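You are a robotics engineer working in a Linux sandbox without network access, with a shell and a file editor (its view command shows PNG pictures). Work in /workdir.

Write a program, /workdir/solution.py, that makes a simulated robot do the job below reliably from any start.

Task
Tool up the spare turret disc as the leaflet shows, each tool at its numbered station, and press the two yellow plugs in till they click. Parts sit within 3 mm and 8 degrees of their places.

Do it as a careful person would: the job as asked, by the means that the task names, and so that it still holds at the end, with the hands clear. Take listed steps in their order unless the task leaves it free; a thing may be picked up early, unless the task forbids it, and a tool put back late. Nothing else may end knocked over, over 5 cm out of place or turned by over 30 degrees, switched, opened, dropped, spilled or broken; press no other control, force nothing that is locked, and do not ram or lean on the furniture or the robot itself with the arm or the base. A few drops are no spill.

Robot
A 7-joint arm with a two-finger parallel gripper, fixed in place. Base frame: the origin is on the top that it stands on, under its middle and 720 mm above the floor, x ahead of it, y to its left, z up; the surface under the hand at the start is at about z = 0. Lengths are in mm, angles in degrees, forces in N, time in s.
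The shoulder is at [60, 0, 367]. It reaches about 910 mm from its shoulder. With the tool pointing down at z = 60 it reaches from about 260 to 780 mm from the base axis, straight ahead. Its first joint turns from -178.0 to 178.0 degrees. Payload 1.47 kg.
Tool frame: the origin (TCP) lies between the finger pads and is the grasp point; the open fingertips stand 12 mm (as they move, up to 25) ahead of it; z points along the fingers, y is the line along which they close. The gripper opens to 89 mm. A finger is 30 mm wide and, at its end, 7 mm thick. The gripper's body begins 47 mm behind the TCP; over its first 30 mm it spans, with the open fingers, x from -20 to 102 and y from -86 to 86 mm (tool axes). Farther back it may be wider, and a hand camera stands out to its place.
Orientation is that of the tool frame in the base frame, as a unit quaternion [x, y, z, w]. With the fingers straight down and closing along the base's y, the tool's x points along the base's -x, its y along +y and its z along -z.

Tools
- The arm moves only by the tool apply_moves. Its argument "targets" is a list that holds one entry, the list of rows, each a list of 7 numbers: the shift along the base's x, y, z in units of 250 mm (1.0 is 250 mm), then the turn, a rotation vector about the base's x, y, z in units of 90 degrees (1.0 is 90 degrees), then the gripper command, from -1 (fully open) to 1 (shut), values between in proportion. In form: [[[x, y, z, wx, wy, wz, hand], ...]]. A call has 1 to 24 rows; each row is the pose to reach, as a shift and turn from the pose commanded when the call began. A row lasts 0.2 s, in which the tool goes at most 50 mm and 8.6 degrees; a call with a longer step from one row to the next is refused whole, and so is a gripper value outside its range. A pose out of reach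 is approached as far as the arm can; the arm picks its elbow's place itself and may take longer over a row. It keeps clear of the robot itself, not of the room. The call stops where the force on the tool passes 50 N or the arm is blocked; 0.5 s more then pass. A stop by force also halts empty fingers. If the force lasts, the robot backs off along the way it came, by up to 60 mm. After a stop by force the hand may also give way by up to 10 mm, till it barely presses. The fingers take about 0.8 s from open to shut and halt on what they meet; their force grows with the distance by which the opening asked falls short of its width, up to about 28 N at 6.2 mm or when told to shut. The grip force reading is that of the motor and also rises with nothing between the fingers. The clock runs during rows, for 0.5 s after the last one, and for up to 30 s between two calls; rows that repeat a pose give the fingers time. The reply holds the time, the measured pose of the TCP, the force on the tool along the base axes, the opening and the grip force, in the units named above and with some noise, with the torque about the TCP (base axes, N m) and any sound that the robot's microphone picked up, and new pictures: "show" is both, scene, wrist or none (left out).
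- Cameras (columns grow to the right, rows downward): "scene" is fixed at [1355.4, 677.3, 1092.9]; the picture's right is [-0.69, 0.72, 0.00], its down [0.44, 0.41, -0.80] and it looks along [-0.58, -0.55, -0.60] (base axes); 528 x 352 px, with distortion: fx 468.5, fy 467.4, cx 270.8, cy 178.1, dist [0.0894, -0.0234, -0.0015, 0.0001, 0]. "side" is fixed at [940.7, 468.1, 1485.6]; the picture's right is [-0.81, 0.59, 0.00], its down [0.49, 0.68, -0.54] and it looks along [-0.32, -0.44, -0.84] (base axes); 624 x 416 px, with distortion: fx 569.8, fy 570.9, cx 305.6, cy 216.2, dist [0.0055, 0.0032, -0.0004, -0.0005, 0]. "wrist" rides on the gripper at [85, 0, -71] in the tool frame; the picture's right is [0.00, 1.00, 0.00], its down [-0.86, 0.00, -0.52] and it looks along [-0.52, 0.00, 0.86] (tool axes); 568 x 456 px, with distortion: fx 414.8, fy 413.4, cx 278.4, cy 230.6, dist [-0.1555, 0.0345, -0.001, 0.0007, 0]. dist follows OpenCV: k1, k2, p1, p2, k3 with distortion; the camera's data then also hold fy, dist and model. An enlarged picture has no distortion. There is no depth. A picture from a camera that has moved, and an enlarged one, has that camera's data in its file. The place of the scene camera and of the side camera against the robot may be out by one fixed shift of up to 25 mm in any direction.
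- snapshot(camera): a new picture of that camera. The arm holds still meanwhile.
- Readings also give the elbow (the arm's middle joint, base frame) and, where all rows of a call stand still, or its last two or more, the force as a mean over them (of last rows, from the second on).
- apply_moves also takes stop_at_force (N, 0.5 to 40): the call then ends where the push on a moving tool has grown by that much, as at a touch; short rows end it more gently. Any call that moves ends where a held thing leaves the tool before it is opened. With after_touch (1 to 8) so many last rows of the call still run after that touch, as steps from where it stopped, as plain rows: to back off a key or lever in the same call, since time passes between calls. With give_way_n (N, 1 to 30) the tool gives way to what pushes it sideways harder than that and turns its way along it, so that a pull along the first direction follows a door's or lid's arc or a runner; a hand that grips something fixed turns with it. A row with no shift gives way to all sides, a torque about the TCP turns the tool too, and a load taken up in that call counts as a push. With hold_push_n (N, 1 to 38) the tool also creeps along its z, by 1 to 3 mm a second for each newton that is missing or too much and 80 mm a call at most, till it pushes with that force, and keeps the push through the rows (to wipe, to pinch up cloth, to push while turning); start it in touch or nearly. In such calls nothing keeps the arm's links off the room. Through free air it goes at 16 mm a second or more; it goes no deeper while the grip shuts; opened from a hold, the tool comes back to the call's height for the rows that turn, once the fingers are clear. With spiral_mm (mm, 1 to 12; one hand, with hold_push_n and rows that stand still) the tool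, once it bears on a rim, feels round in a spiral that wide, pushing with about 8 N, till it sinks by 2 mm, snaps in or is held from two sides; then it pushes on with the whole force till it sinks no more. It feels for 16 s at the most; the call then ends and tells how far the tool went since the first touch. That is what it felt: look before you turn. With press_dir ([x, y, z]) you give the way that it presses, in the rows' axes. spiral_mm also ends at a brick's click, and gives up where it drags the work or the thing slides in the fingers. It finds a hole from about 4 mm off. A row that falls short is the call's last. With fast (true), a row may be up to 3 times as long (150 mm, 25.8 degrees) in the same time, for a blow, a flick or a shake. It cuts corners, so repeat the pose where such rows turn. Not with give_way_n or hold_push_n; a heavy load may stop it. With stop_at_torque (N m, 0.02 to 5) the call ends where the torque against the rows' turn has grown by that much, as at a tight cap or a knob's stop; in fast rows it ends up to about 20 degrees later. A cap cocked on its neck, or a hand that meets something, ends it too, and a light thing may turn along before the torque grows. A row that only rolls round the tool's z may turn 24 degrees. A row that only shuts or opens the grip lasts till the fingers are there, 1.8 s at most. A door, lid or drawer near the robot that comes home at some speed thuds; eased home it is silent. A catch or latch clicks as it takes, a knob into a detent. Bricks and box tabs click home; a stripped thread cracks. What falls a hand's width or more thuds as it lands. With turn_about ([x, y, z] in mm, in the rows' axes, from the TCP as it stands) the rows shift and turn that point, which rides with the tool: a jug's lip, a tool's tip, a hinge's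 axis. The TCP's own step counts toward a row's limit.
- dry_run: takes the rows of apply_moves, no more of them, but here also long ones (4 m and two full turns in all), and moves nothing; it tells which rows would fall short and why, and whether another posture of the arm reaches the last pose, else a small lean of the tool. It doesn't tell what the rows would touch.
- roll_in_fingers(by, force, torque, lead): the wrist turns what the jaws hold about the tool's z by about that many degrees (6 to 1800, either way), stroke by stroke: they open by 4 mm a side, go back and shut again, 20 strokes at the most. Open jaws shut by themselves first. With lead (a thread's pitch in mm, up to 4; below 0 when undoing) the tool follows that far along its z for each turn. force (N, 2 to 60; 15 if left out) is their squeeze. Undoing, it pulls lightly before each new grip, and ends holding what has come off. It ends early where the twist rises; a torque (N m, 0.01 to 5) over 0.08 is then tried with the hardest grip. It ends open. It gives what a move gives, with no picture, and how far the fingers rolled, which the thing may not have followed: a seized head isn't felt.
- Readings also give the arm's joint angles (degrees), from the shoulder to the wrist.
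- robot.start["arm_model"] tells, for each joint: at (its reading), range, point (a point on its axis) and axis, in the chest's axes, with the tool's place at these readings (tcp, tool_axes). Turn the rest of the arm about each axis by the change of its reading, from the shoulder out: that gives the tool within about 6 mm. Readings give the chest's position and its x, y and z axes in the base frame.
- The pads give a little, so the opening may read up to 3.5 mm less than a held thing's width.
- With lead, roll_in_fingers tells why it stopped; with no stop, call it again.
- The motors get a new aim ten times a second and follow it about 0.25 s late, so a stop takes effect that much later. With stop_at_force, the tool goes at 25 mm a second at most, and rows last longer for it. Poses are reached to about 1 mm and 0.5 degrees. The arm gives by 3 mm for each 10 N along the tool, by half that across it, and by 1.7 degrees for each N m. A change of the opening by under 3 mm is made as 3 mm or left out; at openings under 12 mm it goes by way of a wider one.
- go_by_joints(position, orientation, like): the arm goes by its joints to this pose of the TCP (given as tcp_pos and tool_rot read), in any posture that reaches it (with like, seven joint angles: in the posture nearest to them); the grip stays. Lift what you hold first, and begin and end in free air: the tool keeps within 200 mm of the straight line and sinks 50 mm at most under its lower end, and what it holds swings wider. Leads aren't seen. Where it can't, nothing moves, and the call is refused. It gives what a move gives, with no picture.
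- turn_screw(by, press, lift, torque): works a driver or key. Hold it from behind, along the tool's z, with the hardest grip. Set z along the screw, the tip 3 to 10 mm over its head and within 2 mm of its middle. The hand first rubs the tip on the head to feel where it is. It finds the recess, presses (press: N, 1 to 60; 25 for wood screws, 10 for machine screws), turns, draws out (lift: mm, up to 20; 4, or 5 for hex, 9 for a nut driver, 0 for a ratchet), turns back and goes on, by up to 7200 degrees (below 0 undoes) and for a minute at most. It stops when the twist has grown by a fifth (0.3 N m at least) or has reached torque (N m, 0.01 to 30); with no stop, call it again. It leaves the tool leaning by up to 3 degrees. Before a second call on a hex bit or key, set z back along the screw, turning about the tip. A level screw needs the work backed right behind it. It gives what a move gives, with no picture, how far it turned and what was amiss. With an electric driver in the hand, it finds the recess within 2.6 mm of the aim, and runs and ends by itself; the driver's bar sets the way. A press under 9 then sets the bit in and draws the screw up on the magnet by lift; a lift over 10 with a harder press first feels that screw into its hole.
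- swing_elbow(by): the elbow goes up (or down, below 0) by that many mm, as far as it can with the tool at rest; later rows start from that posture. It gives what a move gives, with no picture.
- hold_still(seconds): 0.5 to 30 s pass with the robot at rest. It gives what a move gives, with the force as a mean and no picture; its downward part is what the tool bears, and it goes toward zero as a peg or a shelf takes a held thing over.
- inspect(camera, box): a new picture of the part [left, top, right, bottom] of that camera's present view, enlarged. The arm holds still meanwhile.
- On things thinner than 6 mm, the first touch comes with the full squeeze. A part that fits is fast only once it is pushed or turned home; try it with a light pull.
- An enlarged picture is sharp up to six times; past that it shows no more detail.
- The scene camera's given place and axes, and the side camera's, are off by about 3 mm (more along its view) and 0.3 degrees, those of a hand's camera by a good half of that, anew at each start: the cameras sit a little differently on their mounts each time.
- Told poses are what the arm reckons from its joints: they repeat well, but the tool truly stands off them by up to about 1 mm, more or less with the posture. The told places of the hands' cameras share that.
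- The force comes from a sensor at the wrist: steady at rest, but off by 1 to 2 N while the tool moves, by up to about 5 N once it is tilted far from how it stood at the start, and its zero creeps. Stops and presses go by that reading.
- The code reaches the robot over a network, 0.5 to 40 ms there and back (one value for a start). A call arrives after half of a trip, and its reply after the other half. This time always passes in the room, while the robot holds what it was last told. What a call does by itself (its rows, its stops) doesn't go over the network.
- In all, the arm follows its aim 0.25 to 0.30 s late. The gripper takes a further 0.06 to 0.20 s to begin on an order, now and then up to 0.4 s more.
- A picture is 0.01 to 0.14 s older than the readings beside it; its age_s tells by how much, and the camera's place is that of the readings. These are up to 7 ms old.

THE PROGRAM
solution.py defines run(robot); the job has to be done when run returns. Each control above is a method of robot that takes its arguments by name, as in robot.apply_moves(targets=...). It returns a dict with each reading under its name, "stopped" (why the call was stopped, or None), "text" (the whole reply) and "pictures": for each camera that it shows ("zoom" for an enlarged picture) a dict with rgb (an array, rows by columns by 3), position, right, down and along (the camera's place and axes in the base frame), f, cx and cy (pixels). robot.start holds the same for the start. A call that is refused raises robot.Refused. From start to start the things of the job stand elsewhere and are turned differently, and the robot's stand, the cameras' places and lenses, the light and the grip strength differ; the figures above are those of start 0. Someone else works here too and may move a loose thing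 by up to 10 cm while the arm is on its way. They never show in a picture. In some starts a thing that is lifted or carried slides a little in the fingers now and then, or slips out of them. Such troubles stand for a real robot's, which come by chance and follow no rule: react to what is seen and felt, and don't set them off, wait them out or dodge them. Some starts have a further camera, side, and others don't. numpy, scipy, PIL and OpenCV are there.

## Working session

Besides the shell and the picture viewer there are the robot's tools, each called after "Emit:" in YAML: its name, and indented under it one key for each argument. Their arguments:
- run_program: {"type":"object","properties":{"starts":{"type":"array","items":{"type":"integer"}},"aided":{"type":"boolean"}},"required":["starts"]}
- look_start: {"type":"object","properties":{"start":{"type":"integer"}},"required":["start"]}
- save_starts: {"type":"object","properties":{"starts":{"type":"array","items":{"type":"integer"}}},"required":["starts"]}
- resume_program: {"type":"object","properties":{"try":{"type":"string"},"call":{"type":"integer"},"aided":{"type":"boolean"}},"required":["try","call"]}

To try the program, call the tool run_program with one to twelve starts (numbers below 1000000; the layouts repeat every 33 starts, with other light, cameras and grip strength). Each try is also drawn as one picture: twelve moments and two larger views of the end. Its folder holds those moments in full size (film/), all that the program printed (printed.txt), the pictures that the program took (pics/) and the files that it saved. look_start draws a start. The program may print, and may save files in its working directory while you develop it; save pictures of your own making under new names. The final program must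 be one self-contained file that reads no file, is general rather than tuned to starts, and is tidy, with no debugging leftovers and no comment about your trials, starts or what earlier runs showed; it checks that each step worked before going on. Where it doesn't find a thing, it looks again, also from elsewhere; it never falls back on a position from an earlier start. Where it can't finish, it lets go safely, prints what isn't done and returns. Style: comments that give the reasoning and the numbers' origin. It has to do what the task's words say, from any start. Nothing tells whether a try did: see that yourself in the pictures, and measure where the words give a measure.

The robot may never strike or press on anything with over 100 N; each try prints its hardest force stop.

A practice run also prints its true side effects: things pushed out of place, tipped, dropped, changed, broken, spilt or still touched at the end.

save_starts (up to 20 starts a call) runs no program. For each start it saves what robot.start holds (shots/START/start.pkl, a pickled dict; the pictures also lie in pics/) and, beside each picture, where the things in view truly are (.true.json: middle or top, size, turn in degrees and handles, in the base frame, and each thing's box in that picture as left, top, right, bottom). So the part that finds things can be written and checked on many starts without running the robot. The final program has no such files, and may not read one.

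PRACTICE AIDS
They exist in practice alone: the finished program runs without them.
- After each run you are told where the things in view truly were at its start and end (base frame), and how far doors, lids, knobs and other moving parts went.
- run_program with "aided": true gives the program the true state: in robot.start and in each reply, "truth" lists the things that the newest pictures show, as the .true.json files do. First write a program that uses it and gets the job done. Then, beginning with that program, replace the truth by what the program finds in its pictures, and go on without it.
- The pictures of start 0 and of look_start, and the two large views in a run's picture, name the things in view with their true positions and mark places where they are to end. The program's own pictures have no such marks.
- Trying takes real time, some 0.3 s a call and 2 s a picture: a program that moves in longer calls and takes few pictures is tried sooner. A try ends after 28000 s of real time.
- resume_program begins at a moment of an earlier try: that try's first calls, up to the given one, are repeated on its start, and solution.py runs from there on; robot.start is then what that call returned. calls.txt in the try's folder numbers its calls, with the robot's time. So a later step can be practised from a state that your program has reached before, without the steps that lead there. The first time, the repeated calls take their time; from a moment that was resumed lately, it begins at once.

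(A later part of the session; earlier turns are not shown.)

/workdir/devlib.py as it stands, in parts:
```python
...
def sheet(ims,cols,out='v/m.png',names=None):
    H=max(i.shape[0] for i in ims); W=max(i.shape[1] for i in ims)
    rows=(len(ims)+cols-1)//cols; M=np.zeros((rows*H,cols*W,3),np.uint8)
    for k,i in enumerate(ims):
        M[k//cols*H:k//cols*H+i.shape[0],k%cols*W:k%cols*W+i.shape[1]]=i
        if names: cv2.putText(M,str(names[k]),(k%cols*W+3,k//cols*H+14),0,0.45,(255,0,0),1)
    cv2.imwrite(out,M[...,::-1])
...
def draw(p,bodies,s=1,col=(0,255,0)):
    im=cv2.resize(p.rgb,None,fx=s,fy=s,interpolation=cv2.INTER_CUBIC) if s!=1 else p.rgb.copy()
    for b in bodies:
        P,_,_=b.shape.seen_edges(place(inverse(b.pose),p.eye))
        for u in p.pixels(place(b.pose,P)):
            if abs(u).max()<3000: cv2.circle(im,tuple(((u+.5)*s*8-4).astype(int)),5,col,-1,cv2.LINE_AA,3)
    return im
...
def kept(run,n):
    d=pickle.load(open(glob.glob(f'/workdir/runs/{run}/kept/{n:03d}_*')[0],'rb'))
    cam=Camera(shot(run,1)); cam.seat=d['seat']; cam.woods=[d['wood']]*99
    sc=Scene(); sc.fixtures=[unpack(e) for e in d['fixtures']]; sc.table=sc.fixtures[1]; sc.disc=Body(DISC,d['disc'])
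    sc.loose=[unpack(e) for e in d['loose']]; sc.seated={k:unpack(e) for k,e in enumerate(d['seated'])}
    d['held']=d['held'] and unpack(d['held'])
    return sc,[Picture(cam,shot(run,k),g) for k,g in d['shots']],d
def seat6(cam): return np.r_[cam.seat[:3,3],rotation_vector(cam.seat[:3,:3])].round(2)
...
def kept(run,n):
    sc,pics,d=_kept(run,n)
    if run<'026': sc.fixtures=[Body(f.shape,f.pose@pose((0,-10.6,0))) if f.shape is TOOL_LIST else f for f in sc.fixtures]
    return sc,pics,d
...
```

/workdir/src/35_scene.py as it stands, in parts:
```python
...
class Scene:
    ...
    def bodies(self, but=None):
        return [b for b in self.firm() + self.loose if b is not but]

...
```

```bash
cd /workdir && cat src/30_vision.py
```

```text
# -------------------------------------------------------------------- seeing

CAMERA_MOUNT = pose((85, 0, -71), turn(Y, -31) @ turn(Z, 90))  # as told; axes: right, down, along


class Camera:
    """The hand camera's lens, and what has been learnt of it: its true seat, and the colour of wood."""

    def __init__(self, shot):
        self.height, self.width = shot["rgb"].shape[:2]
        self.f, self.centre = np.array([shot["f"], shot.get("fy", shot["f"])]), np.array([shot["cx"], shot["cy"]])
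        self.dist = np.array(shot.get("dist", np.zeros(5)), float)
        pixels = np.dstack(np.meshgrid(np.arange(self.width), np.arange(self.height))).reshape(-1, 1, 2)
        lens = np.array([[self.f[0], 0, self.centre[0]], [0, self.f[1], self.centre[1]], [0, 0, 1]])
        rounds = cv2.TERM_CRITERIA_COUNT, 20, 0
        flat = cv2.undistortPointsIter(pixels.astype(float), lens, self.dist, None, None, rounds)
        self.rays = np.float32(np.insert(flat, 2, 1, axis=2)).reshape(self.height, self.width, 3)
        self.seat = np.eye(4)
        self.woods = [(5.0, 0.12, 0.31)]  # see log_colours

    def project(self, points):
        return np.stack(self.columns_and_rows(points), -1)

    def columns_and_rows(self, points):
        """Where points in the camera's frame show; what is behind it lands far outside."""
        depth = np.maximum(points[..., 2], 1.0)
        x, y = points[..., 0] / depth, points[..., 1] / depth
        k1, k2, p1, p2, k3 = self.dist
        r2 = np.minimum(x * x + y * y, 2.0)
        scale = 1 + r2 * (k1 + r2 * (k2 + r2 * k3)) + 2 * (p1 * y + p2 * x)
        return (x * scale + p2 * r2) * self.f[0] + self.centre[0], (y * scale + p1 * r2) * self.f[1] + self.centre[1]


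def log_colours(rgb):
    """Brightness, red against green and green against blue, as logarithms; the 20 damps grain in the dark."""
    r, g, b = np.moveaxis(np.log(rgb + 20), -1, 0)
    return np.stack([(r + g + b) / 3, r - g, g - b], -1)


class Picture:
    """A picture of the hand camera, with the hand as it then stood."""

    def __init__(self, camera, shot, gap):
        self.camera, self.rgb = camera, shot["rgb"]
        axes = np.column_stack([shot["right"], shot["down"], shot["along"]])
        self.told = pose(shot["position"], Rotation.from_matrix(axes).as_matrix())
        self.hand = Body(hand_shape(round(gap)), self.told @ inverse(CAMERA_MOUNT))
        self.smooth = cv2.GaussianBlur(self.rgb.astype(np.float32), (0, 0), 0.8)
        # Exposure and white balance float, so colours are taken against the table's wood.
        some = log_colours(self.smooth[::4, ::4]).reshape(-1, 3)
        self.wood = np.float32(np.median(camera.woods, axis=0))
        for spread in ((0.6, 0.15, 0.13), (0.3, 0.07, 0.09)):  # paper is 0.23 bluer, and so stays out
            wooden = (abs(some - self.wood) < spread).all(1)
            if wooden.mean() > 0.04:
                self.wood = np.median(some[wooden], axis=0)
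        camera.woods.append(self.wood)

    @property
    def pose(self):
        return self.told @ self.camera.seat

    @property
    def eye(self):
        return self.pose[:3, 3]

    def pixels(self, points):
        return self.camera.project(place(inverse(self.pose), points))

    def sample(self, pixels):
        """Red, green and blue at a grid of places in the picture."""
        return cv2.remap(self.smooth, np.float32(pixels), None, cv2.INTER_LINEAR, None, cv2.BORDER_REPLICATE)

    def colours_at(self, points):
        """The colours, against the table's wood, at a grid of points."""
        return log_colours(self.sample(self.pixels(points))) - self.wood


def likelihoods(colours):
    """Log density of each finish at each colour, over a floor that stands for glints and stray things."""
    fits, channels = np.full((len(FINISHES), len(colours)), -1.5, np.float32), colours.T.copy()
    for fit, looks in zip(fits, FINISHES.values()):
        for mean, spread in np.float32(looks)[..., None]:
            np.maximum(fit, -0.5 * (((channels - mean) / spread) ** 2).sum(0) - np.log(spread).sum(), out=fit)
    return fits


class Window:
    """A picture, or its part round a place, beside what the known bodies would show there.

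    `gain[paint]` tells for each pixel how much better that paint explains it than they do.
    """

    def __init__(self, picture, bodies, about=None, radius=0, cells=150):
        self.picture, camera = picture, picture.camera
        low, high = np.zeros(2), np.array([camera.width, camera.height])
        if about is not None:
            ball = picture.pixels(about + radius * DIRECTIONS)
            low, high = np.clip(ball.min(0), 0, high - 1), np.clip(ball.max(0), 1, high)
        self.range = picture.eye[2] if about is None else norm(about - picture.eye)
        self.stride = int(np.ceil((high - low).max() / cells))
        self.low = low.astype(int)
        self.cut = tuple(slice(a, int(np.ceil(b)), self.stride) for a, b in zip(self.low[::-1], high[::-1]))
        rays = camera.rays[self.cut]
        self.size = np.array(rays.shape[1::-1])
        self.depth = np.full(self.size.prod(), 1e5, np.float32)
        self.paint = np.full(self.size.prod(), PAINT["any"], np.uint8)
        self._draw([picture.hand, *bodies], rays.reshape(-1, 3))
        # Where two paints meet, the pixels are a blend and tell nothing.
        labels, brush = self.paint.reshape(rays.shape[:2]), np.ones((3 if self.stride > 1 else 4,) * 2)
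        self.telling = ((cv2.erode(labels, brush) == cv2.dilate(labels, brush)) & (labels != PAINT["any"])).ravel()

    def _draw(self, bodies, rays):
        ways = unit(rays)
        for body in bodies:
            camera = inverse(body.pose) @ self.picture.pose
            R, eye = camera[:3, :3], camera[:3, 3]
            for piece in body.shape.pieces:
                to = np.float32((piece.middle - eye) @ R)
                slack = to @ to - piece.radius ** 2
                near = np.flatnonzero(ways @ to > (np.sqrt(slack) if slack > 0 else -np.inf))
                for some in in_lots(near, 2000):
                    turned = rays[some] @ R.T
                    depth, entries = piece.cast(eye, turned)
                    front = depth < self.depth[some]
                    self.depth[some[front]] = depth[front]
                    paints = piece.paints[entries[:, front].argmax(0)]
                    self.paint[some[front]] = body.shape.marked(eye + depth[front, None] * turned[front], paints)

    def colours(self):
        return log_colours(self.picture.smooth[self.cut]).reshape(-1, 3) - self.picture.wood

    @cached_property
    def gain(self):
        colours = self.colours()
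        fits = likelihoods(colours)
        known = np.take_along_axis(fits, self.paint[None], 0)
        # Each paint is judged by how far it falls short of the best, and by no more than a factor of e**4.
        floor = np.maximum(known, fits[[PAINT[kind.paint] for kind in KINDS]].max(0)) - 4
        gain = np.minimum(np.maximum(fits, floor) - np.maximum(known, floor), 4) / 4
        gain[PAINT["any"]] = 0
        # Any grey face can pass for steel.  But the steel things are slim, and so unlike most of the 50 mm round them.
        half = int(np.clip(25 * self.picture.camera.f[0] / self.range / self.stride, 1, 60))
        usual = cv2.medianBlur(np.uint8(self.picture.smooth[self.cut]), 2 * half + 1).reshape(-1, 3)
        unlike = norm((colours + self.picture.wood - log_colours(np.float32(usual))) / np.float32([0.12, 0.04, 0.04]))
        gain[PAINT["steel"]] = np.minimum(gain[PAINT["steel"]], np.maximum(unlike - 0.7, 0))
        return np.float16(gain * self.telling)

    def look_up(self, points):
        """For points in the camera's frame: their cells, and which of them lie open to view."""
        column, row = (np.rint((at - low) / self.stride).astype(int)
                       for at, low in zip(self.picture.camera.columns_and_rows(points), self.low))
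        inside = (column >= 0) & (column < self.size[0]) & (row >= 0) & (row < self.size[1])
        index = (row * self.size[0] + column) * inside
        return index, inside & (points[..., 2] < self.depth[index] + 4)


def windows_on(pictures, bodies, about, radius, most=5):
    """Windows round a place, of the pictures that show most of it."""
    def shown(picture):
        ball = picture.pixels(about + 0.5 * radius * DIRECTIONS)
        return ((ball > 0) & (ball < picture.rgb.shape[1::-1])).all(1).mean()

    nearest = sorted((p for p in pictures if shown(p) > 0.25), key=lambda p: norm(p.eye - about))
    windows = [Window(picture, bodies, about, radius) for picture in nearest[:most + 4]]
    core = about + 0.4 * radius * DIRECTIONS
    core[:, 2] = abs(core[:, 2])

    def worth(window):
        index, shows = window.look_up(place(inverse(window.picture.pose), core))
        return (shows & window.telling[index]).mean() / norm(window.picture.eye - about)

    return sorted(windows, key=worth, reverse=True)[:most]


def evidence(shape, poses, windows, every=1):
    """For each pose: the area (mm2, summed over the windows) that speaks for it less the area that
    speaks against it, and the whole area that was in view."""
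    points, normals, paints, areas = shape.skin
    points, normals, paints = points[::every], normals[::every], paints[::every]
    total, seen = np.zeros((2, len(poses)))
    back = inverse(poses)
    for window in windows:
        eye = place(back, window.picture.eye)
        facing = (eye @ normals.T - (points * normals).sum(1)) / norm(eye - shape.middle)[:, None]
        shown = areas[((eye - shape.middle) @ DIRECTIONS.T).argmax(1), ::every] * np.maximum(facing, 0) * every
        some = np.flatnonzero(shown > 0)
        k, j = np.divmod(some, len(points))
        seen_at = place(inverse(window.picture.pose) @ poses, points).reshape(-1, 3).take(some, axis=0)
        index, shows = window.look_up(seen_at)
        weight = shown.take(some) * (window.range / norm(seen_at)) ** 2 * (shows & window.telling[index])
        total += np.bincount(k, weight * window.gain[paints[j], index], len(poses))
        seen += np.bincount(k, weight, len(poses))
    return total, seen


def agreement_of(body, windows):
    """The share of the body's seen area that speaks for it (below 0: against it), and that area."""
    total, seen = evidence(body.shape, body.pose[None], windows)
    return total[0] / (seen[0] + 1), seen[0]


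def merit(total, seen):
    """Evidence, with a bonus where next to nothing speaks against it; else the pose that covers the most would win."""
    return total * np.clip(total / (seen + 1), 0.75, 1)


def as_matrix(spread):
    return np.diag(spread) if np.ndim(spread) == 1 else spread


def climb(shape, seeds, windows, spread, settle=lambda poses: poses, oddness=lambda poses: 0):
    """Random hill climbing from several poses at once, in ever smaller steps; the weaker ones drop out.

    `spread` is the first size of the steps (see fit_edges); `settle` sets poses down.
    Returns the best pose, its evidence, and the share of its area that agrees.
    """
    random = np.random.default_rng(0)
    for size in np.geomspace(1, 0.12, 9):
        steps = random.normal(size=(len(seeds), 28, 6)) * size
        steps[:, 0] = 0
        steps[:, 1:10, 3:] = 0
        steps = steps @ as_matrix(spread).T
        tries = settle(nudged(seeds[:, None], place(seeds, shape.middle)[:, None], steps).reshape(-1, 4, 4))
        total, seen = evidence(shape, tries, windows, 2 if size > 0.4 else 1)
        total -= oddness(tries) * abs(total)
        merits = merit(total, seen)
        best = merits.reshape(len(seeds), -1).argmax(1) + 28 * np.arange(len(seeds))
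        best = best[np.argsort(-merits[best])][:max(2, len(seeds) * 3 // 4)]
        seeds = tries[best]
    return seeds[0], total[best[0]], total[best[0]] / (seen[best[0]] + 1)


def edge_terms(body, window, reach):
    """Matches the body's edges to colour steps up to `reach` pixels to their side.

    Returns for each edge point the pixels that it should move, how clear that step is, how much edge it
    stands for, its place in the camera's frame, and how many pixels a shift by 1 mm along each axis is worth.
    """
    picture, project = window.picture, window.picture.camera.project
    points, ways, lengths = body.shape.seen_edges(place(inverse(body.pose), picture.eye))
    to_camera = inverse(picture.pose) @ body.pose
    points, ways = place(to_camera, points), ways @ to_camera[:3, :3].T
    pixels = project(points)
    along = project(points + 0.1 * ways) - pixels
    across = unit(along)[:, ::-1] * [1, -1]
    keep = np.ones(len(points), bool)
    for side in (-1, 1):  # both sides of the edge must be clear of the fingers and of nearer things
        aside = np.column_stack([across, 0 * lengths]) * points[:, 2:] * side * (reach + 2) / picture.camera.f[0]
        keep &= window.look_up((points + aside) * (1 - 8 / points[:, 2:]))[1]
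    keep &= window.look_up(points)[1]
    points, pixels, across, spans = points[keep], pixels[keep], across[keep], (10 * norm(along) * lengths)[keep]
    if not keep.any():
        return spans, spans, spans, points, points
    steps = np.arange(-reach - 1.5, reach + 1.6, 0.5)
    spots, beside = pixels[:, None] + steps[:, None] * across[:, None], across[:, None, ::-1] * [1, -1]
    profile = np.mean([picture.sample(spots + k * beside) for k in (-1, 0, 1)], axis=0)
    rise, steps = norm(profile[:, 2:] - profile[:, :-2]), steps[2:-2]
    before, here, after = rise[:, :-2], rise[:, 1:-1], rise[:, 2:]
    contrast = here * (here >= before) * (here >= after) / (profile[:, 2:-2].mean(-1) + 40)
    best = np.arange(len(rise)), (np.minimum(contrast, 0.18) * np.exp(-(steps / (0.85 * reach)) ** 2)).argmax(1)
    bend = np.minimum(before[best] - 2 * here[best] + after[best], -1e-6)
    moves = steps[best[1]] + np.clip(0.25 * (before[best] - after[best]) / bend, -0.25, 0.25)
    rates = np.column_stack([((project(points + 0.1 * axis) - pixels) * across).sum(1) * 10 for axis in (X, Y, Z)])
    return moves, np.clip((contrast[best] - 0.02) / 0.07, 0, 1), np.minimum(spans / 4, 1), points, rates


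def fit_edges(body, windows, spread, reaches=(6, 4, 3, 2, 2), seat_spread=(0,) * 6):
    """Moves the body till its edges lie on those of the pictures (Gauss-Newton with a robust loss).

    `spread` is how far it is expected to move along and about the base's axes, or a 6x6 matrix
    whose columns are such moves.  With `seat_spread` the camera's seat is corrected as well.
    Returns the fitted body, the share of its edges that match a clear step, and how many points those are.
    """
    camera = windows[0].picture.camera
    freedom = np.zeros((12, 12))
    freedom[:6, :6] = as_matrix(spread)
    freedom[6:, 6:] = as_matrix(seat_spread)
    gone = np.zeros(12)
    for reach in reaches:
        terms = []
        for window in windows:
            *found, points, rates = edge_terms(body, window, reach)
            R = window.picture.pose[:3, :3]
            levers = place(window.picture.pose, points) - body.middle
            terms.append(np.column_stack([*found, rates @ R.T, np.radians(np.cross(levers, rates @ R.T)),
                                          -rates, -np.radians(np.cross(points, rates))]))
        terms = np.vstack(terms)
        (moves, clear, sizes), J = terms[:, :3].T, terms[:, 3:] @ freedom
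        step = np.zeros(12)
        for _ in range(6):
            # Neighbouring points err alike, so each counts as a measurement good to 1.5 pixels only.
            trust = clear * sizes / (1 + ((moves - J @ step) / (0.3 * reach)) ** 2) / 1.5 ** 2
            step = np.linalg.solve(J.T @ (J * trust[:, None]) + np.eye(12), J.T @ (trust * moves) - gone)
        gone += step
        twist = freedom @ step
        body = Body(body.shape, nudged(body.pose, body.middle, twist[:6]))
        camera.seat = camera.seat @ pose(twist[6:9], turn(twist[9:]))
    matches = (clear * sizes) @ (abs(moves - J @ step) < 0.8)
    return body, matches / (sizes.sum() + 1), matches


def seat_camera(pictures, body, windows_for):
    """Finds how the camera truly sits on the hand, and returns the body fitted with that.

    The open fingers tell its shift.  A body seen with the hand turned several ways tells its tilt.
    """
    camera, pads = pictures[0].camera, open_pads()

    def from_pads(picture, seat):
        camera.seat = seat
        _, _, matches = fit_edges(Body(pads, picture.hand.pose), [Window(picture, [])], np.zeros(6),
                                  (16, 12, 8, 5, 3, 2), (3, 3, 6, 0, 0, 0))
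        return matches, camera.seat

    # From a start that is far off, the fit may settle on one finger alone.
    starts = pose(grid((-3, 0, 3), (-2, 2), (-5, 0, 5)))
    _, rough = max(map(from_pads, itertools.cycle(pictures), starts), key=lambda fit: fit[0])
    camera.seat = np.median([from_pads(picture, rough)[1] for picture in pictures], axis=0)
    # It is tilted about the finger tips, which so stay where they were seen, by about the told 0.3 degrees.
    tips, tilts = place(inverse(CAMERA_MOUNT), (-15, 0, 10)), np.zeros((6, 6))
    tilts[:, 3:] = 0.3 * np.vstack([np.radians(np.cross(tips, np.eye(3))).T, np.eye(3)])
    return fit_edges(body, windows_for(), (3, 3, 1, 0, 0, 2), (10, 8, 6, 4, 3, 2, 2), tilts)[0]


def plan_view(windows, cells, heights, paints):
    """For each paint and height, the mean gain over a grid of places."""
    points = np.float32([np.dstack([cells, np.full(cells.shape[:2], height)]) for height in heights])
    total, count = np.zeros((len(paints), *points.shape[:-1]), np.float32), np.full(points.shape[:-1], 0.7, np.float32)
    for window in windows:
        for k, layer in enumerate(points):
            index, shows = window.look_up(place(inverse(window.picture.pose), layer))
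            shows &= window.telling[index]
            total[:, k] += window.gain[[PAINT[paint] for paint in paints]][:, index] * shows
            count[k] += shows
    return total / count


def cells_over(low, high, step):
    return np.dstack(np.meshgrid(np.arange(low[0], high[0], step), np.arange(low[1], high[1], step), indexing="ij"))


def peaks(values, cells, least):
    """Places where the values are greatest in their neighbourhood, the greatest first."""
    top = (values >= cv2.dilate(values, np.ones((7, 7)))) & (values > least)
    return cells[top][np.argsort(-values[top])]
```

```bash
cd /workdir && cat t26.py devlib.py t23.py; cat lg.sh summ.sh
```

```text
from t23 import *
_id=Scene.identify
def identify(self,kinds,spot,windows,earlier=None):
    G=self.guesses(kinds,spot,windows,earlier); print(' spot',spot.round(),'earlier',earlier and (earlier.shape.name,earlier.middle.round()),len(windows))
    for total,b in G:
        s,m=sharpened(b,windows); print('    ',b.shape.name,b.middle.round(),'T%d'%angle_between(b.pose[:3,2],Z),round(total),round(b.agreement,2),'->',s.middle.round(),'T%d'%angle_between(s.pose[:3,2],Z),round(m,2),can_stay(s,self.bodies()),[round(evidence(b.shape,b.pose[None],[w])[0][0]) for w in windows])
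    return _id(self,kinds,spot,windows,earlier)
Scene.identify=identify
if __name__=='__main__':
  for n in sys.argv[2:]:
    print('==',n); sc,pics,d,out=redo(sys.argv[1],int(n)); print(out)
import pickle,time,glob,os,sys
for _f in sorted(glob.glob('/workdir/src/[1-9][05]_*.py')):
    exec(compile(open(_f).read(),_f,'exec'))
def sheet(ims,cols,out='v/m.png',names=None):
    H=max(i.shape[0] for i in ims); W=max(i.shape[1] for i in ims)
    rows=(len(ims)+cols-1)//cols; M=np.zeros((rows*H,cols*W,3),np.uint8)
    for k,i in enumerate(ims):
        M[k//cols*H:k//cols*H+i.shape[0],k%cols*W:k%cols*W+i.shape[1]]=i
        if names: cv2.putText(M,str(names[k]),(k%cols*W+3,k//cols*H+14),0,0.45,(255,0,0),1)
    cv2.imwrite(out,M[...,::-1])
SH={'round':ROUND,'brass':SLEEVE,'spot':SPOT_DRILL,'twist':TWIST_DRILL,'countersink':COUNTERSINK,'thread':TAP,'square':SQUARE,'yellow':PLUG}
def load(run):
    L=pickle.load(open(f'/workdir/runs/{run}/log.pkl','rb')); cam=Camera(L[0]['pic'])
    P={e['tag']:Picture(cam,e['pic'],e['state']['finger_gap']) for e in L}
    th={(t['name'],tuple(t['centre'])):t for e in L for t in e['truth'] or []}
    return cam,P,list(th.values())
def true_bodies(th):
    c=lambda n:np.array([t['centre'] for t in th if n in t['name']])
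    yaw=[t['yaw'] for t in th if 'twist' in t['name']][0]+180; R=turn(Z,yaw)
    D=(c('twist')[0]+R@[181,6,0])*[1,1,0]
    B=[Body(Shape([block((-550,550),(-460,260),(-30,0),'wood')]),pose(D,R)),Body(MOUNT,np.eye(4)),Body(DISC,pose(D,R@turn(Z,90))),Body(HOLDER_RACK,pose(D+R@[285,30,0],R)),Body(TOOL_RACK,pose(D+R@[-265,30,0],R)),Body(TOOL_LIST,pose(D+R@[-230,-370,0],R))]
    for t in th:
        if t['name']=='leaflet':
            Q=turn(Z,t['yaw']+180); B.append(Body(LEAFLET,pose(np.array(t['centre'])*[1,1,0]+Q@[0,96.5,0],Q)))
        elif t['tilt'] in (0,180):
            S=SH[t['name'].split()[0]]; Q=turn(Z,t['yaw'])@turn(X,t['tilt']); B.append(Body(S,pose(t['centre']-Q@S.middle,Q)))
    return B
def draw(p,bodies,s=1,col=(0,255,0)):
    im=cv2.resize(p.rgb,None,fx=s,fy=s,interpolation=cv2.INTER_CUBIC) if s!=1 else p.rgb.copy()
    for b in bodies:
        P,_,_=b.shape.seen_edges(place(inverse(b.pose),p.eye))
        for u in p.pixels(place(b.pose,P)):
            if abs(u).max()<3000: cv2.circle(im,tuple(((u+.5)*s*8-4).astype(int)),5,col,-1,cv2.LINE_AA,3)
    return im
fmt=_fmt; np.set_printoptions(suppress=True,linewidth=200)
import json
def shot(run,n):
    f=sorted(glob.glob(f'/workdir/runs/{run}/pics/*_wrist.json'),key=lambda f:int(f.split('/')[-1].split('_')[0]))[n]
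    j=json.load(open(f)); j['rgb']=cv2.imread(f[:-4]+'png')[...,::-1].copy(); return j
def unpack(e):
    if isinstance(e[0],str): return Body(SHAPES[e[0]],e[1])
    l,w,_=e[0]; return Body(Shape([block((-l,l),(-w,w),(-30,0),'wood')]),e[1])
def kept(run,n):
    d=pickle.load(open(glob.glob(f'/workdir/runs/{run}/kept/{n:03d}_*')[0],'rb'))
    cam=Camera(shot(run,1)); cam.seat=d['seat']; cam.woods=[d['wood']]*99
    sc=Scene(); sc.fixtures=[unpack(e) for e in d['fixtures']]; sc.table=sc.fixtures[1]; sc.disc=Body(DISC,d['disc'])
    sc.loose=[unpack(e) for e in d['loose']]; sc.seated={k:unpack(e) for k,e in enumerate(d['seated'])}
    d['held']=d['held'] and unpack(d['held'])
    return sc,[Picture(cam,shot(run,k),g) for k,g in d['shots']],d
def seat6(cam): return np.r_[cam.seat[:3,3],rotation_vector(cam.seat[:3,:3])].round(2)
def crop(p,at,r=60,size=300,im=None):
    at=np.array(at,float); u=p.pixels(at); s=414*r/norm(at-p.eye)
    if not(0<u[0]<568 and 0<u[1]<456): return None
    im=p.rgb if im is None else im; k=im.shape[0]/456; u=(u+.5)*k; s*=k
    return cv2.warpAffine(im,np.array([[size/2/s,0,size/2-u[0]*size/2/s],[0,size/2/s,size/2-u[1]*size/2/s]]),(size,size),flags=cv2.INTER_CUBIC)
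def crops(pics,at,r=60,size=300,B=None): return [i for i in (crop(p,at,r,size,draw(p,B,3) if B else None) for p in pics) if i is not None]
def offline_job(sc,start):
    class A: pass
    j=Job.__new__(Job); j.scene=sc; j.arm=A(); j.arm.held=None; j.arm.kinematics=Kinematics(pickle.load(open(f'/workdir/shots/{start}/start.pkl','rb'))); j.setbacks=[]; j.random=np.random.default_rng(0); j.pressed=set()
    return j
_kept=kept
def kept(run,n):
    sc,pics,d=_kept(run,n)
    if run<'026': sc.fixtures=[Body(f.shape,f.pose@pose((0,-10.6,0))) if f.shape is TOOL_LIST else f for f in sc.fixtures]
    return sc,pics,d
_kept2=kept
def kept(run,n):
    sc,pics,d=_kept2(run,n)
    if run=='025_start32': pics[0].camera.seat=pose((-2.69,0.61,1.94),turn(np.array([.2,.08,0])))
    return sc,pics,d
# regression: all close/search/survey pictures in which something lies, or that went wrong.  python3 t23.py shard ; env RUNS, MODE=bad|odd|all
from devlib import *
def cases(mode):
    out=[]
    for run in sorted(os.path.basename(r) for g in os.environ.get('RUNS','02[3-9]_*').split() for r in glob.glob('runs/'+g)):
        cur=None; flag={}
        for l in open(f'runs/{run}/log.txt'):
            w=l.split()
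            if len(w)>4 and w[2]=='kept': cur=int(w[3]) if w[4] in('close','search','survey') else None; flag[cur]=0
            elif cur and len(w)>3 and w[2] in('close','search','survey'):
                if any(k in l for k in('EXTRA','WRONG','MISSING')): flag[cur]=2
                elif 'T0/0' not in l and 'T0/1 ' not in l: flag[cur]=max(flag[cur],1)
        out+=[(run,n) for n,f in flag.items() if n and f>={'bad':2,'odd':1,'all':0}[mode]]
    return out
def redo(run,n):
    sc,pics,d=kept(run,n); th=[t for t in d['truth'] if t['name'].split()[0] in SH]
    # drop old ghosts
    sc.loose=[b for b in sc.loose if any(SH[t['name'].split()[0]] is b.shape and norm(b.middle-t['centre'])<30 for t in th) or norm((b.middle-d['about'])[:2])<30]
    if d['tag']=='close':
        sc.revise(pics,cells_over(d['about']-100,d['about']+100,4)); near=lambda p,r:norm((p-d['about'])[:2])<r
    else:
        sc.loose=[]; sc.find_parts(pics,sc.cells(4)); near=lambda p,r:True
    B=sc.loose+list(sc.seated.values()); out=[]
    for t in th:
        c=np.array(t['centre']); S=SH[t['name'].split()[0]]
        b=min([b for b in B if b.shape is S],key=lambda b:norm(b.middle-c),default=None)
        if b is None or norm(b.middle-c)>25:
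            if near(c,80): out.append('MISSING %s %s T%d'%(S.name,np.int_(c),t['tilt']))
            continue
        B.remove(b); tilt=angle_between(b.pose[:3,2],Z)
        if near(c,60) and hasattr(b,'note') and (norm(b.middle-c)>(4 if d['tag']=='close' else 7) or abs(tilt-t['tilt'])>9): out.append('off %s %s e%s T%d/%d %s'%(S.name,np.int_(c),fmt(b.middle-c),tilt,t['tilt'],fmt(b.note)))
    out+=['GHOST %s %s T%d %s'%(b.shape.name,np.int_(b.middle),angle_between(b.pose[:3,2],Z),fmt(b.note)) for b in B if hasattr(b,'note')]
    return sc,pics,d,out
if __name__=='__main__':
    C=cases(os.environ.get('MODE','bad')); T=[]
    C=[c for c in C if c[0]!='023_start3']
    for run,n in C[int(sys.argv[1])::2]:
        t=time.time(); sc,pics,d,out=redo(run,n); T.append(time.time()-t)
        for o in out: print(run,n,d['tag'],o,flush=True)
    import resource; print(len(T),'time',np.mean(T),np.max(T),'MB',resource.getrusage(0).ru_maxrss//1024)
#!/bin/bash
# lg.sh run [from to]: the log without routine lines
grep -v " kept \| final \| fixture \| hole \|by way of the table inf\|close .*T0/0 dy0 0$" runs/$1/log.txt | awk -v a=${2:-0} -v b=${3:-99999} '$2>=a && $2<=b' | cut -c1-${W:-165}
#!/bin/bash
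# summ.sh RUNPREFIX : oddities per start
for r in runs/$1_*; do echo "## $r $(tail -1 $r/log.txt | cut -c1-70)"
grep -h "TROUBLE\|wiggle\|feel\|shove\|spiral\|refused\|CRASH\|MISSING\|EXTRA\|WRONG\|rough\| search \|force" $r/log.txt | cut -c1-${W:-120}
awk '/ final /{ if ($0 ~ /T[0-9][0-9]/) print substr($0,1,150); for(i=1;i<=NF;i++) if ($i=="station" && $(i+2)<0.3) print substr($0,1,60)}' $r/log.txt
done
```

```bash
cd /workdir && ls runs/040_start115/kept | head -80 | tr '\n' ' '; echo; W=170 ./lg.sh 040_start115 | head -120
```

```text
001_survey.pkl 002_close.pkl 003_hover.pkl 004_held.pkl 005_held.pkl 006_held.pkl 007_held.pkl 008_after.pkl 009_close.pkl 010_hover.pkl 011_held.pkl 012_held.pkl 013_after.pkl 014_close.pkl 015_hover.pkl 016_close.pkl 017_hover.pkl 018_held.pkl 019_held.pkl 020_after.pkl 021_close.pkl 022_close.pkl 023_hover.pkl 024_held.pkl 025_close.pkl 026_hover.pkl 027_held.pkl 028_held.pkl 029_after.pkl 030_close.pkl 031_hover.pkl 032_held.pkl 033_held.pkl 034_after.pkl 035_close.pkl 036_hover.pkl 037_held.pkl 038_held.pkl 039_after.pkl 040_close.pkl 041_close.pkl 042_hover.pkl 043_held.pkl 044_close.pkl 045_hover.pkl 046_held.pkl 047_held.pkl 048_after.pkl 049_close.pkl 050_search.pkl 051_close.pkl 052_search.pkl 053_close.pkl 054_hover.pkl 055_held.pkl 056_held.pkl 057_after.pkl 058_close.pkl 059_close.pkl 060_hover.pkl 061_held.pkl 062_held.pkl 063_after.pkl 064_close.pkl 065_close.pkl 066_close.pkl 067_close.pkl 068_close.pkl 069_close.pkl 070_search.pkl 071_close.pkl 072_close.pkl 073_close.pkl 074_close.pkl 075_close.pkl 076_close.pkl 077_search.pkl 078_close.pkl 079_close.pkl 080_close.pkl 
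 31   44.8 disc z -2.65
 31   44.8 disc [200.0 -277.7 0.0] 89.93 0.24 [0.4 -0.6 -2.4]
 31   44.8     survey sleeve [ 209 -141   19] e[3.1 3.2 0.3] T0/0 dy0 (1891.75 0.78 0.49)
 31   44.8 ==== plug at station 4
 35   81.3     close plug [ 518 -290   39] e[-0.8 2.1 -4.3] T0/0 dy0 (870.03 0.78 0.77)
 35   81.3 direct 1.50
 35   81.3 grasp 18 [0.0 0.0 46.2] lean 0.00 0.00 gap 36.00 36.00 short 0.00 [-32 38 0 111 0 31 -1] [-77 12 0 153 0 14 -2]
 37   85.1 hover [-0.1 -0.4 0.0] 0.75 0.99 611.63 yellow[518.0, -290.0, 39.0] y180 T0
 40   90.5 gap 17.90 [0.5 -0.0 0.4]
 44   95.5 held (0.68 (0.67 551.29)) choice 0 1.00 moved [-0.1 0.4 0.6] -0.41 ERR [0.0 1.0 -0.7] T0/0
 46   97.0 held (0.70 (0.58 445.88)) choice 0 1.00 moved [0.0 -0.1 0.0] 0.20 ERR [0.0 1.4 -1.5] T0/1
 47   98.0 aim [1.2 -0.2] short 0.00 
 48   99.7 left 9.63 yellow[136.0, -344.0, 79.0] y136 T1
 50  102.2 feel 5.17 False
 51  104.6 feel -5.64 False
 55  107.9 held (0.77 (0.64 475.00)) choice 0 1.00 moved [-0.1 0.1 -0.0] -0.19 ERR [-0.5 0.7 -1.6] T0/0
 57  108.8 held (0.74 (0.57 452.44)) choice 0 1.00 moved [-0.0 -0.1 0.0] 0.07 ERR [0.0 1.3 -1.3] T0/0
 58  109.7 aim [-0.4 0.4] short 0.00 
 59  112.1 left 3.24 yellow[137.0, -344.0, 79.0] y136 T0
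 64  121.0   .. heard: snap
 64  121.0 pressed -2.36 1
 67  123.9 after True 0.76 525.18 yellow[136.0, -344.0, 53.0] y135 T0
 67  123.9 ==== plug at station 8
 71  131.2     close plug [ 584 -290   39] e[-0.9 2.4 -4.4] T0/0 dy0 (916.87 0.87 0.80)
 71  131.2 direct 1.63
 71  131.2 grasp 18 [0.0 0.0 46.2] lean 0.00 0.00 gap 36.00 36.00 short 0.00 [-29 46 0 95 0 38 3] [-46 6 0 164 0 10 -1]
 73  134.9 hover [0.2 0.1 0.0] 0.76 0.95 601.46 yellow[584.0, -290.0, 39.0] y180 T0
 76  140.5 gap 17.90 [-0.4 -0.0 0.2]
 80  145.2 held (0.73 (0.48 601.39)) choice 0 1.00 moved [-0.3 0.1 0.2] -0.41 ERR [-1.0 2.1 -2.1] T0/0
 82  146.7 held (0.71 (0.34 477.34)) choice 0 1.00 moved [0.1 -0.1 0.1] 0.11 ERR [-0.6 1.7 -2.0] T0/1
 83  147.8 aim [0.3 0.3] short 0.00 
 84  149.5 left 10.22 yellow[264.0, -217.0, 80.0] y167 T1
 85  157.4   .. the tool went since the first touch: [-1.0, 0.2, -6.3] stopped in row 8: it sank and bears again, or is held from two sides; the commanded pose is now the
 85  157.4 left after spiral 3.82
 91  166.4   .. heard: snap
 91  166.4 pressed -1.96 1
 94  169.3 after True 0.95 486.76 yellow[264.0, -216.0, 53.0] y167 T0
 94  169.3 ==== square holder at station 2
 98  174.8     close square holder [364  -6  33] e[-1.1 2.1 -0.5] T0/0 dy0 (3734.35 0.78 0.45)
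 98  174.8 direct 1.53
 98  174.8 grasp 36 [2.8 0.0 56.3] lean 7.50 7.50 gap 54.00 54.00 short 4.23 [-26 15 21 161 22 5 69] [-71 -1 0 172 -12 16 -14]
101  182.4 hover [0.3 -0.4 0.0] 0.43 0.83 2414.36 square[364.0, -6.0, 33.0] y84 T0
104  188.0 gap 0.00 [-0.4 -0.0 0.6]
105  189.3 TROUBLE the fingers did not get hold of the square holder
106  190.9 ==== square holder at station 2
111  198.3     close square holder [ 463 -464   33] e[-2.2 2.1 -2.0] T0/0 dy-0 (4211.56 0.82 0.51)
111  198.3 direct 1.30
111  198.3 grasp 36 [2.8 0.0 56.3] lean 7.50 7.50 gap 54.00 54.00 short 4.23 [-47 57 -1 76 -2 54 -22] [-71 -1 0 172 -12 16 -14]
113  203.8 hover [2.2 0.4 -0.0] 0.47 0.80 2442.87 square[463.0, -464.0, 33.0] y156 T0
116  209.8 gap 36.10 [-0.1 0.0 -0.8]
121  216.0 held (0.38 (0.75 499.21)) choice 9 1.04 moved [-1.7 1.7 -3.4] -0.69 ERR [-0.8 2.8 -1.9] T0/0
123  218.2 held (0.71 (0.84 649.13)) choice 0 1.00 moved [-0.1 0.2 -0.1] 0.34 ERR [-0.3 2.8 -2.0] T0/1
124  219.4 aim [-0.2 0.0] short 1.52 
125  221.1 left 26.09 square[127.0, -207.0, 95.0] y134 T1
126  223.7 wiggle 3 2.00
128  227.1 wiggle 6 3.80
129  229.9 left after wiggle 0.19
132  232.9 after True 0.95 1731.34 square[125.0, -206.0, 53.0] y136 T0
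132  232.9 ==== square holder at station 6
140  243.1     close square holder [268  26  32] e[-1.8 1.4 -0.8] T179/179 dy0 (3755.54 0.74 0.64)
140  243.1 direct inf
140  243.1 by way of the table 2.37 5.25
140  243.1 grasp 36 [11.2 -0.0 23.9] lean 45.00 45.00 gap 54.00 54.00 short 0.00 [51 24 -12 159 -64 39 1] [-85 61 -37 147 21 -35 59]
143  256.3 hover [0.6 -1.8 0.0] 0.55 0.90 1610.34 square[268.0, 26.0, 32.0] y103 T179
146  261.8 gap 36.10 [0.3 0.0 -0.6]
153  275.9 held (0.63 (0.87 2015.22)) choice 0 1.00 moved [-0.1 0.1 -0.6] 0.68 ERR [-0.4 0.3 -1.2] T89/89
157  284.3 ==== square holder at station 6
162  290.2     close square holder [-321 -240   35] e[2.3 1.3 1.3] T89/90 dy0 (3399.95 0.72 0.46)
162  290.2 direct 2.85
162  290.2 grasp 36 [8.8 0.0 63.3] lean 51.83 37.50 gap 54.80 54.00 short 1.80 [-161 71 5 61 12 97 -161] [-54 40 -2 104 -6 73 -7]
166  301.0 hover [1.2 -1.8 0.0] 0.36 0.80 1608.27 square[-321.0, -240.0, 35.0] y0 T90
169  306.9 gap 36.10 [-0.1 -0.0 0.0]
173  313.7 held (0.48 (0.54 358.81)) choice 0 1.00 moved [-1.3 1.2 0.7] 1.83 ERR [1.4 1.0 -2.4] T1/2
175  316.6 held (0.62 (0.64 713.03)) choice 0 1.00 moved [-0.6 0.5 -0.0] 0.26 ERR [1.0 1.6 -2.1] T0/1
176  317.9 aim [-0.1 -0.6] short 1.25 
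177  321.6 left -1.17 square[273.0, -353.0, 95.0] y-45 T1
180  324.3 after True 0.84 1594.35 square[274.0, -354.0, 53.0] y-45 T0
180  324.3 ==== round holder at station 5
184  330.9     close round holder [ 549 -104   32] e[0.1 1.9 0.0] T0/0 dy0 (2539.52 0.73 0.32)
184  330.9 direct 0.69
184  330.9 grasp 40 [-0.0 0.0 58.3] lean 0.00 0.00 gap 58.00 58.00 short 0.14 [-12 34 0 121 0 25 0] [-69 18 0 144 0 17 21]
186  334.6 hover [-0.4 -0.3 0.0] 0.34 0.72 1715.35 round [549.0, -104.0, 32.0] y-157 T0
189  340.6 gap 39.50 [-0.5 0.0 -0.4]
194  347.9 held (0.69 (0.84 1901.64)) choice 0 1.00 moved [-0.0 1.5 -3.6] 0.29 ERR [-0.1 0.6 -1.9] T0/0
196  349.8 held (0.76 (0.89 1912.86)) choice 0 1.00 moved [0.0 0.3 -0.2] -0.05 ERR [-0.4 2.0 -1.9] T0/1
197  351.0 aim [-0.1 0.3] short 0.00 
198  355.5 left -2.24 round [200.0, -369.0, 94.0] y125 T1
201  358.2 after True 0.74 1465.06 round [200.0, -370.0, 52.0] y126 T0
201  358.2 ==== round holder at station 1
205  364.4     close round holder [ 714 -268   32] e[-2.8 1.5 -0.0] T0/0 dy0 (2373.30 0.68 0.37)
205  364.4 direct 1.53
205  364.4 grasp 40 [-0.9 0.0 58.0] lean 7.50 7.50 gap 58.00 58.00 short 2.09 [-19 68 -3 57 -5 53 -105] [-53 1 0 170 17 16 21]
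207  370.8 hover [1.2 3.4 0.0] 0.33 0.68 1815.08 round [714.0, -268.0, 32.0] y159 T0
210  376.8 gap 39.20 [-0.1 -0.0 -0.0]
216  386.4 held (0.23 (0.81 1540.67)) choice 9 2.12 moved [0.0 1.6 -5.0] 0.87 ERR [-0.9 1.3 -0.8] T0/1
218  388.5 held (0.69 (0.85 1653.41)) choice 0 1.00 moved [0.0 0.5 -0.3] -0.12 ERR [-1.0 1.7 -0.7] T0/1
219  389.6 aim [-0.5 0.3] short 0.00 
220  393.6 left -1.02 round [200.0, -192.0, 93.0] y-18 T1
223  396.2 after True 0.75 1455.67 round [200.0, -190.0, 52.0] y-17 T0
223  396.2 ==== round holder at station 7
227  401.9     close MISSING round holder [380.0, -455.0, 32.0] T0
231  409.5     close round holder [396 -88  32] e[-0.5 2.8 0.0] T179/180 dy0 (2735.14 0.83 0.56)
231  409.5 direct inf
231  409.5 by way of the table 2.31 4.94
231  409.5 grasp 40 [-8.5 0.0 32.9] lean 37.50 52.50 gap 58.00 58.00 short 0.00 [-14 41 0 114 0 62 0] [-40 49 18 113 42 54 -151]
233  417.5 hover [1.1 -1.0 0.0] 0.34 0.71 1866.90 round [396.0, -88.0, 32.0] y-139 T180
236  423.1 gap 39.50 [-0.5 0.0 0.2]
241  431.6 held (0.68 (0.95 1792.43)) choice 0 1.00 moved [0.0 1.7 -2.1] 0.08 ERR [-0.3 2.1 -1.0] T90/91
245  439.5 ==== round holder at station 7
250  446.4     close round holder [501 -23  20] e[-2.2 1.4 -0.1] T89/90 dy0 (3083.68 0.83 0.31)
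250  446.4 direct 2.61
250  446.4 grasp 40 [10.9 0.0 60.0] lean 44.54 45.00 gap 58.00 58.00 short 2.02 [35 44 -18 119 -42 45 148] [-29 36 -6 116 -22 68 -20]
253  452.0 hover [0.6 -2.7 0.0] 0.61 0.90 1808.18 round [501.0, -23.0, 20.0] y0 T90
256  457.9 gap 40.00 [-0.2 -0.0 -1.0]
261  465.7 held (0.84 (0.83 337.95)) choice 0 1.00 moved [-1.6 0.0 0.6] 1.18 ERR [-0.8 1.4 -1.3] T1/1
263  467.6 held (0.88 (0.13 425.91)) choice 0 1.00 moved [-0.3 -0.0 -0.0] 0.20 ERR [-1.1 1.9 -1.2] T0/1
264  468.4 aim [-0.3 -0.4] short 3.63 
265  471.9 left 1.45 round [290.0, -281.0, 93.0] y124 T1
268  474.6 after False 0.81 1505.25 round [290.0, -280.0, 52.0] y124 T0
272  479.1 claimed round holder at station 7
```

```bash
cd /workdir && python3 - <<'E'
from devlib import *
sc,pics,d=kept('040_start115',64)
print(d['tag'],d['about'],len(pics),seat6(pics[0].camera),pics[0].wood)
sheet([draw(p,sc.bodies()[2:]) for p in pics]+[p.rgb for p in pics],len(pics))
E
```

```text
close [-182.19550003 -373.54699447   19.        ] 2 [ 0.42 -0.62 -2.37  0.31 -0.03 -0.04] [4.9817615  0.13600874 0.29164743]
```

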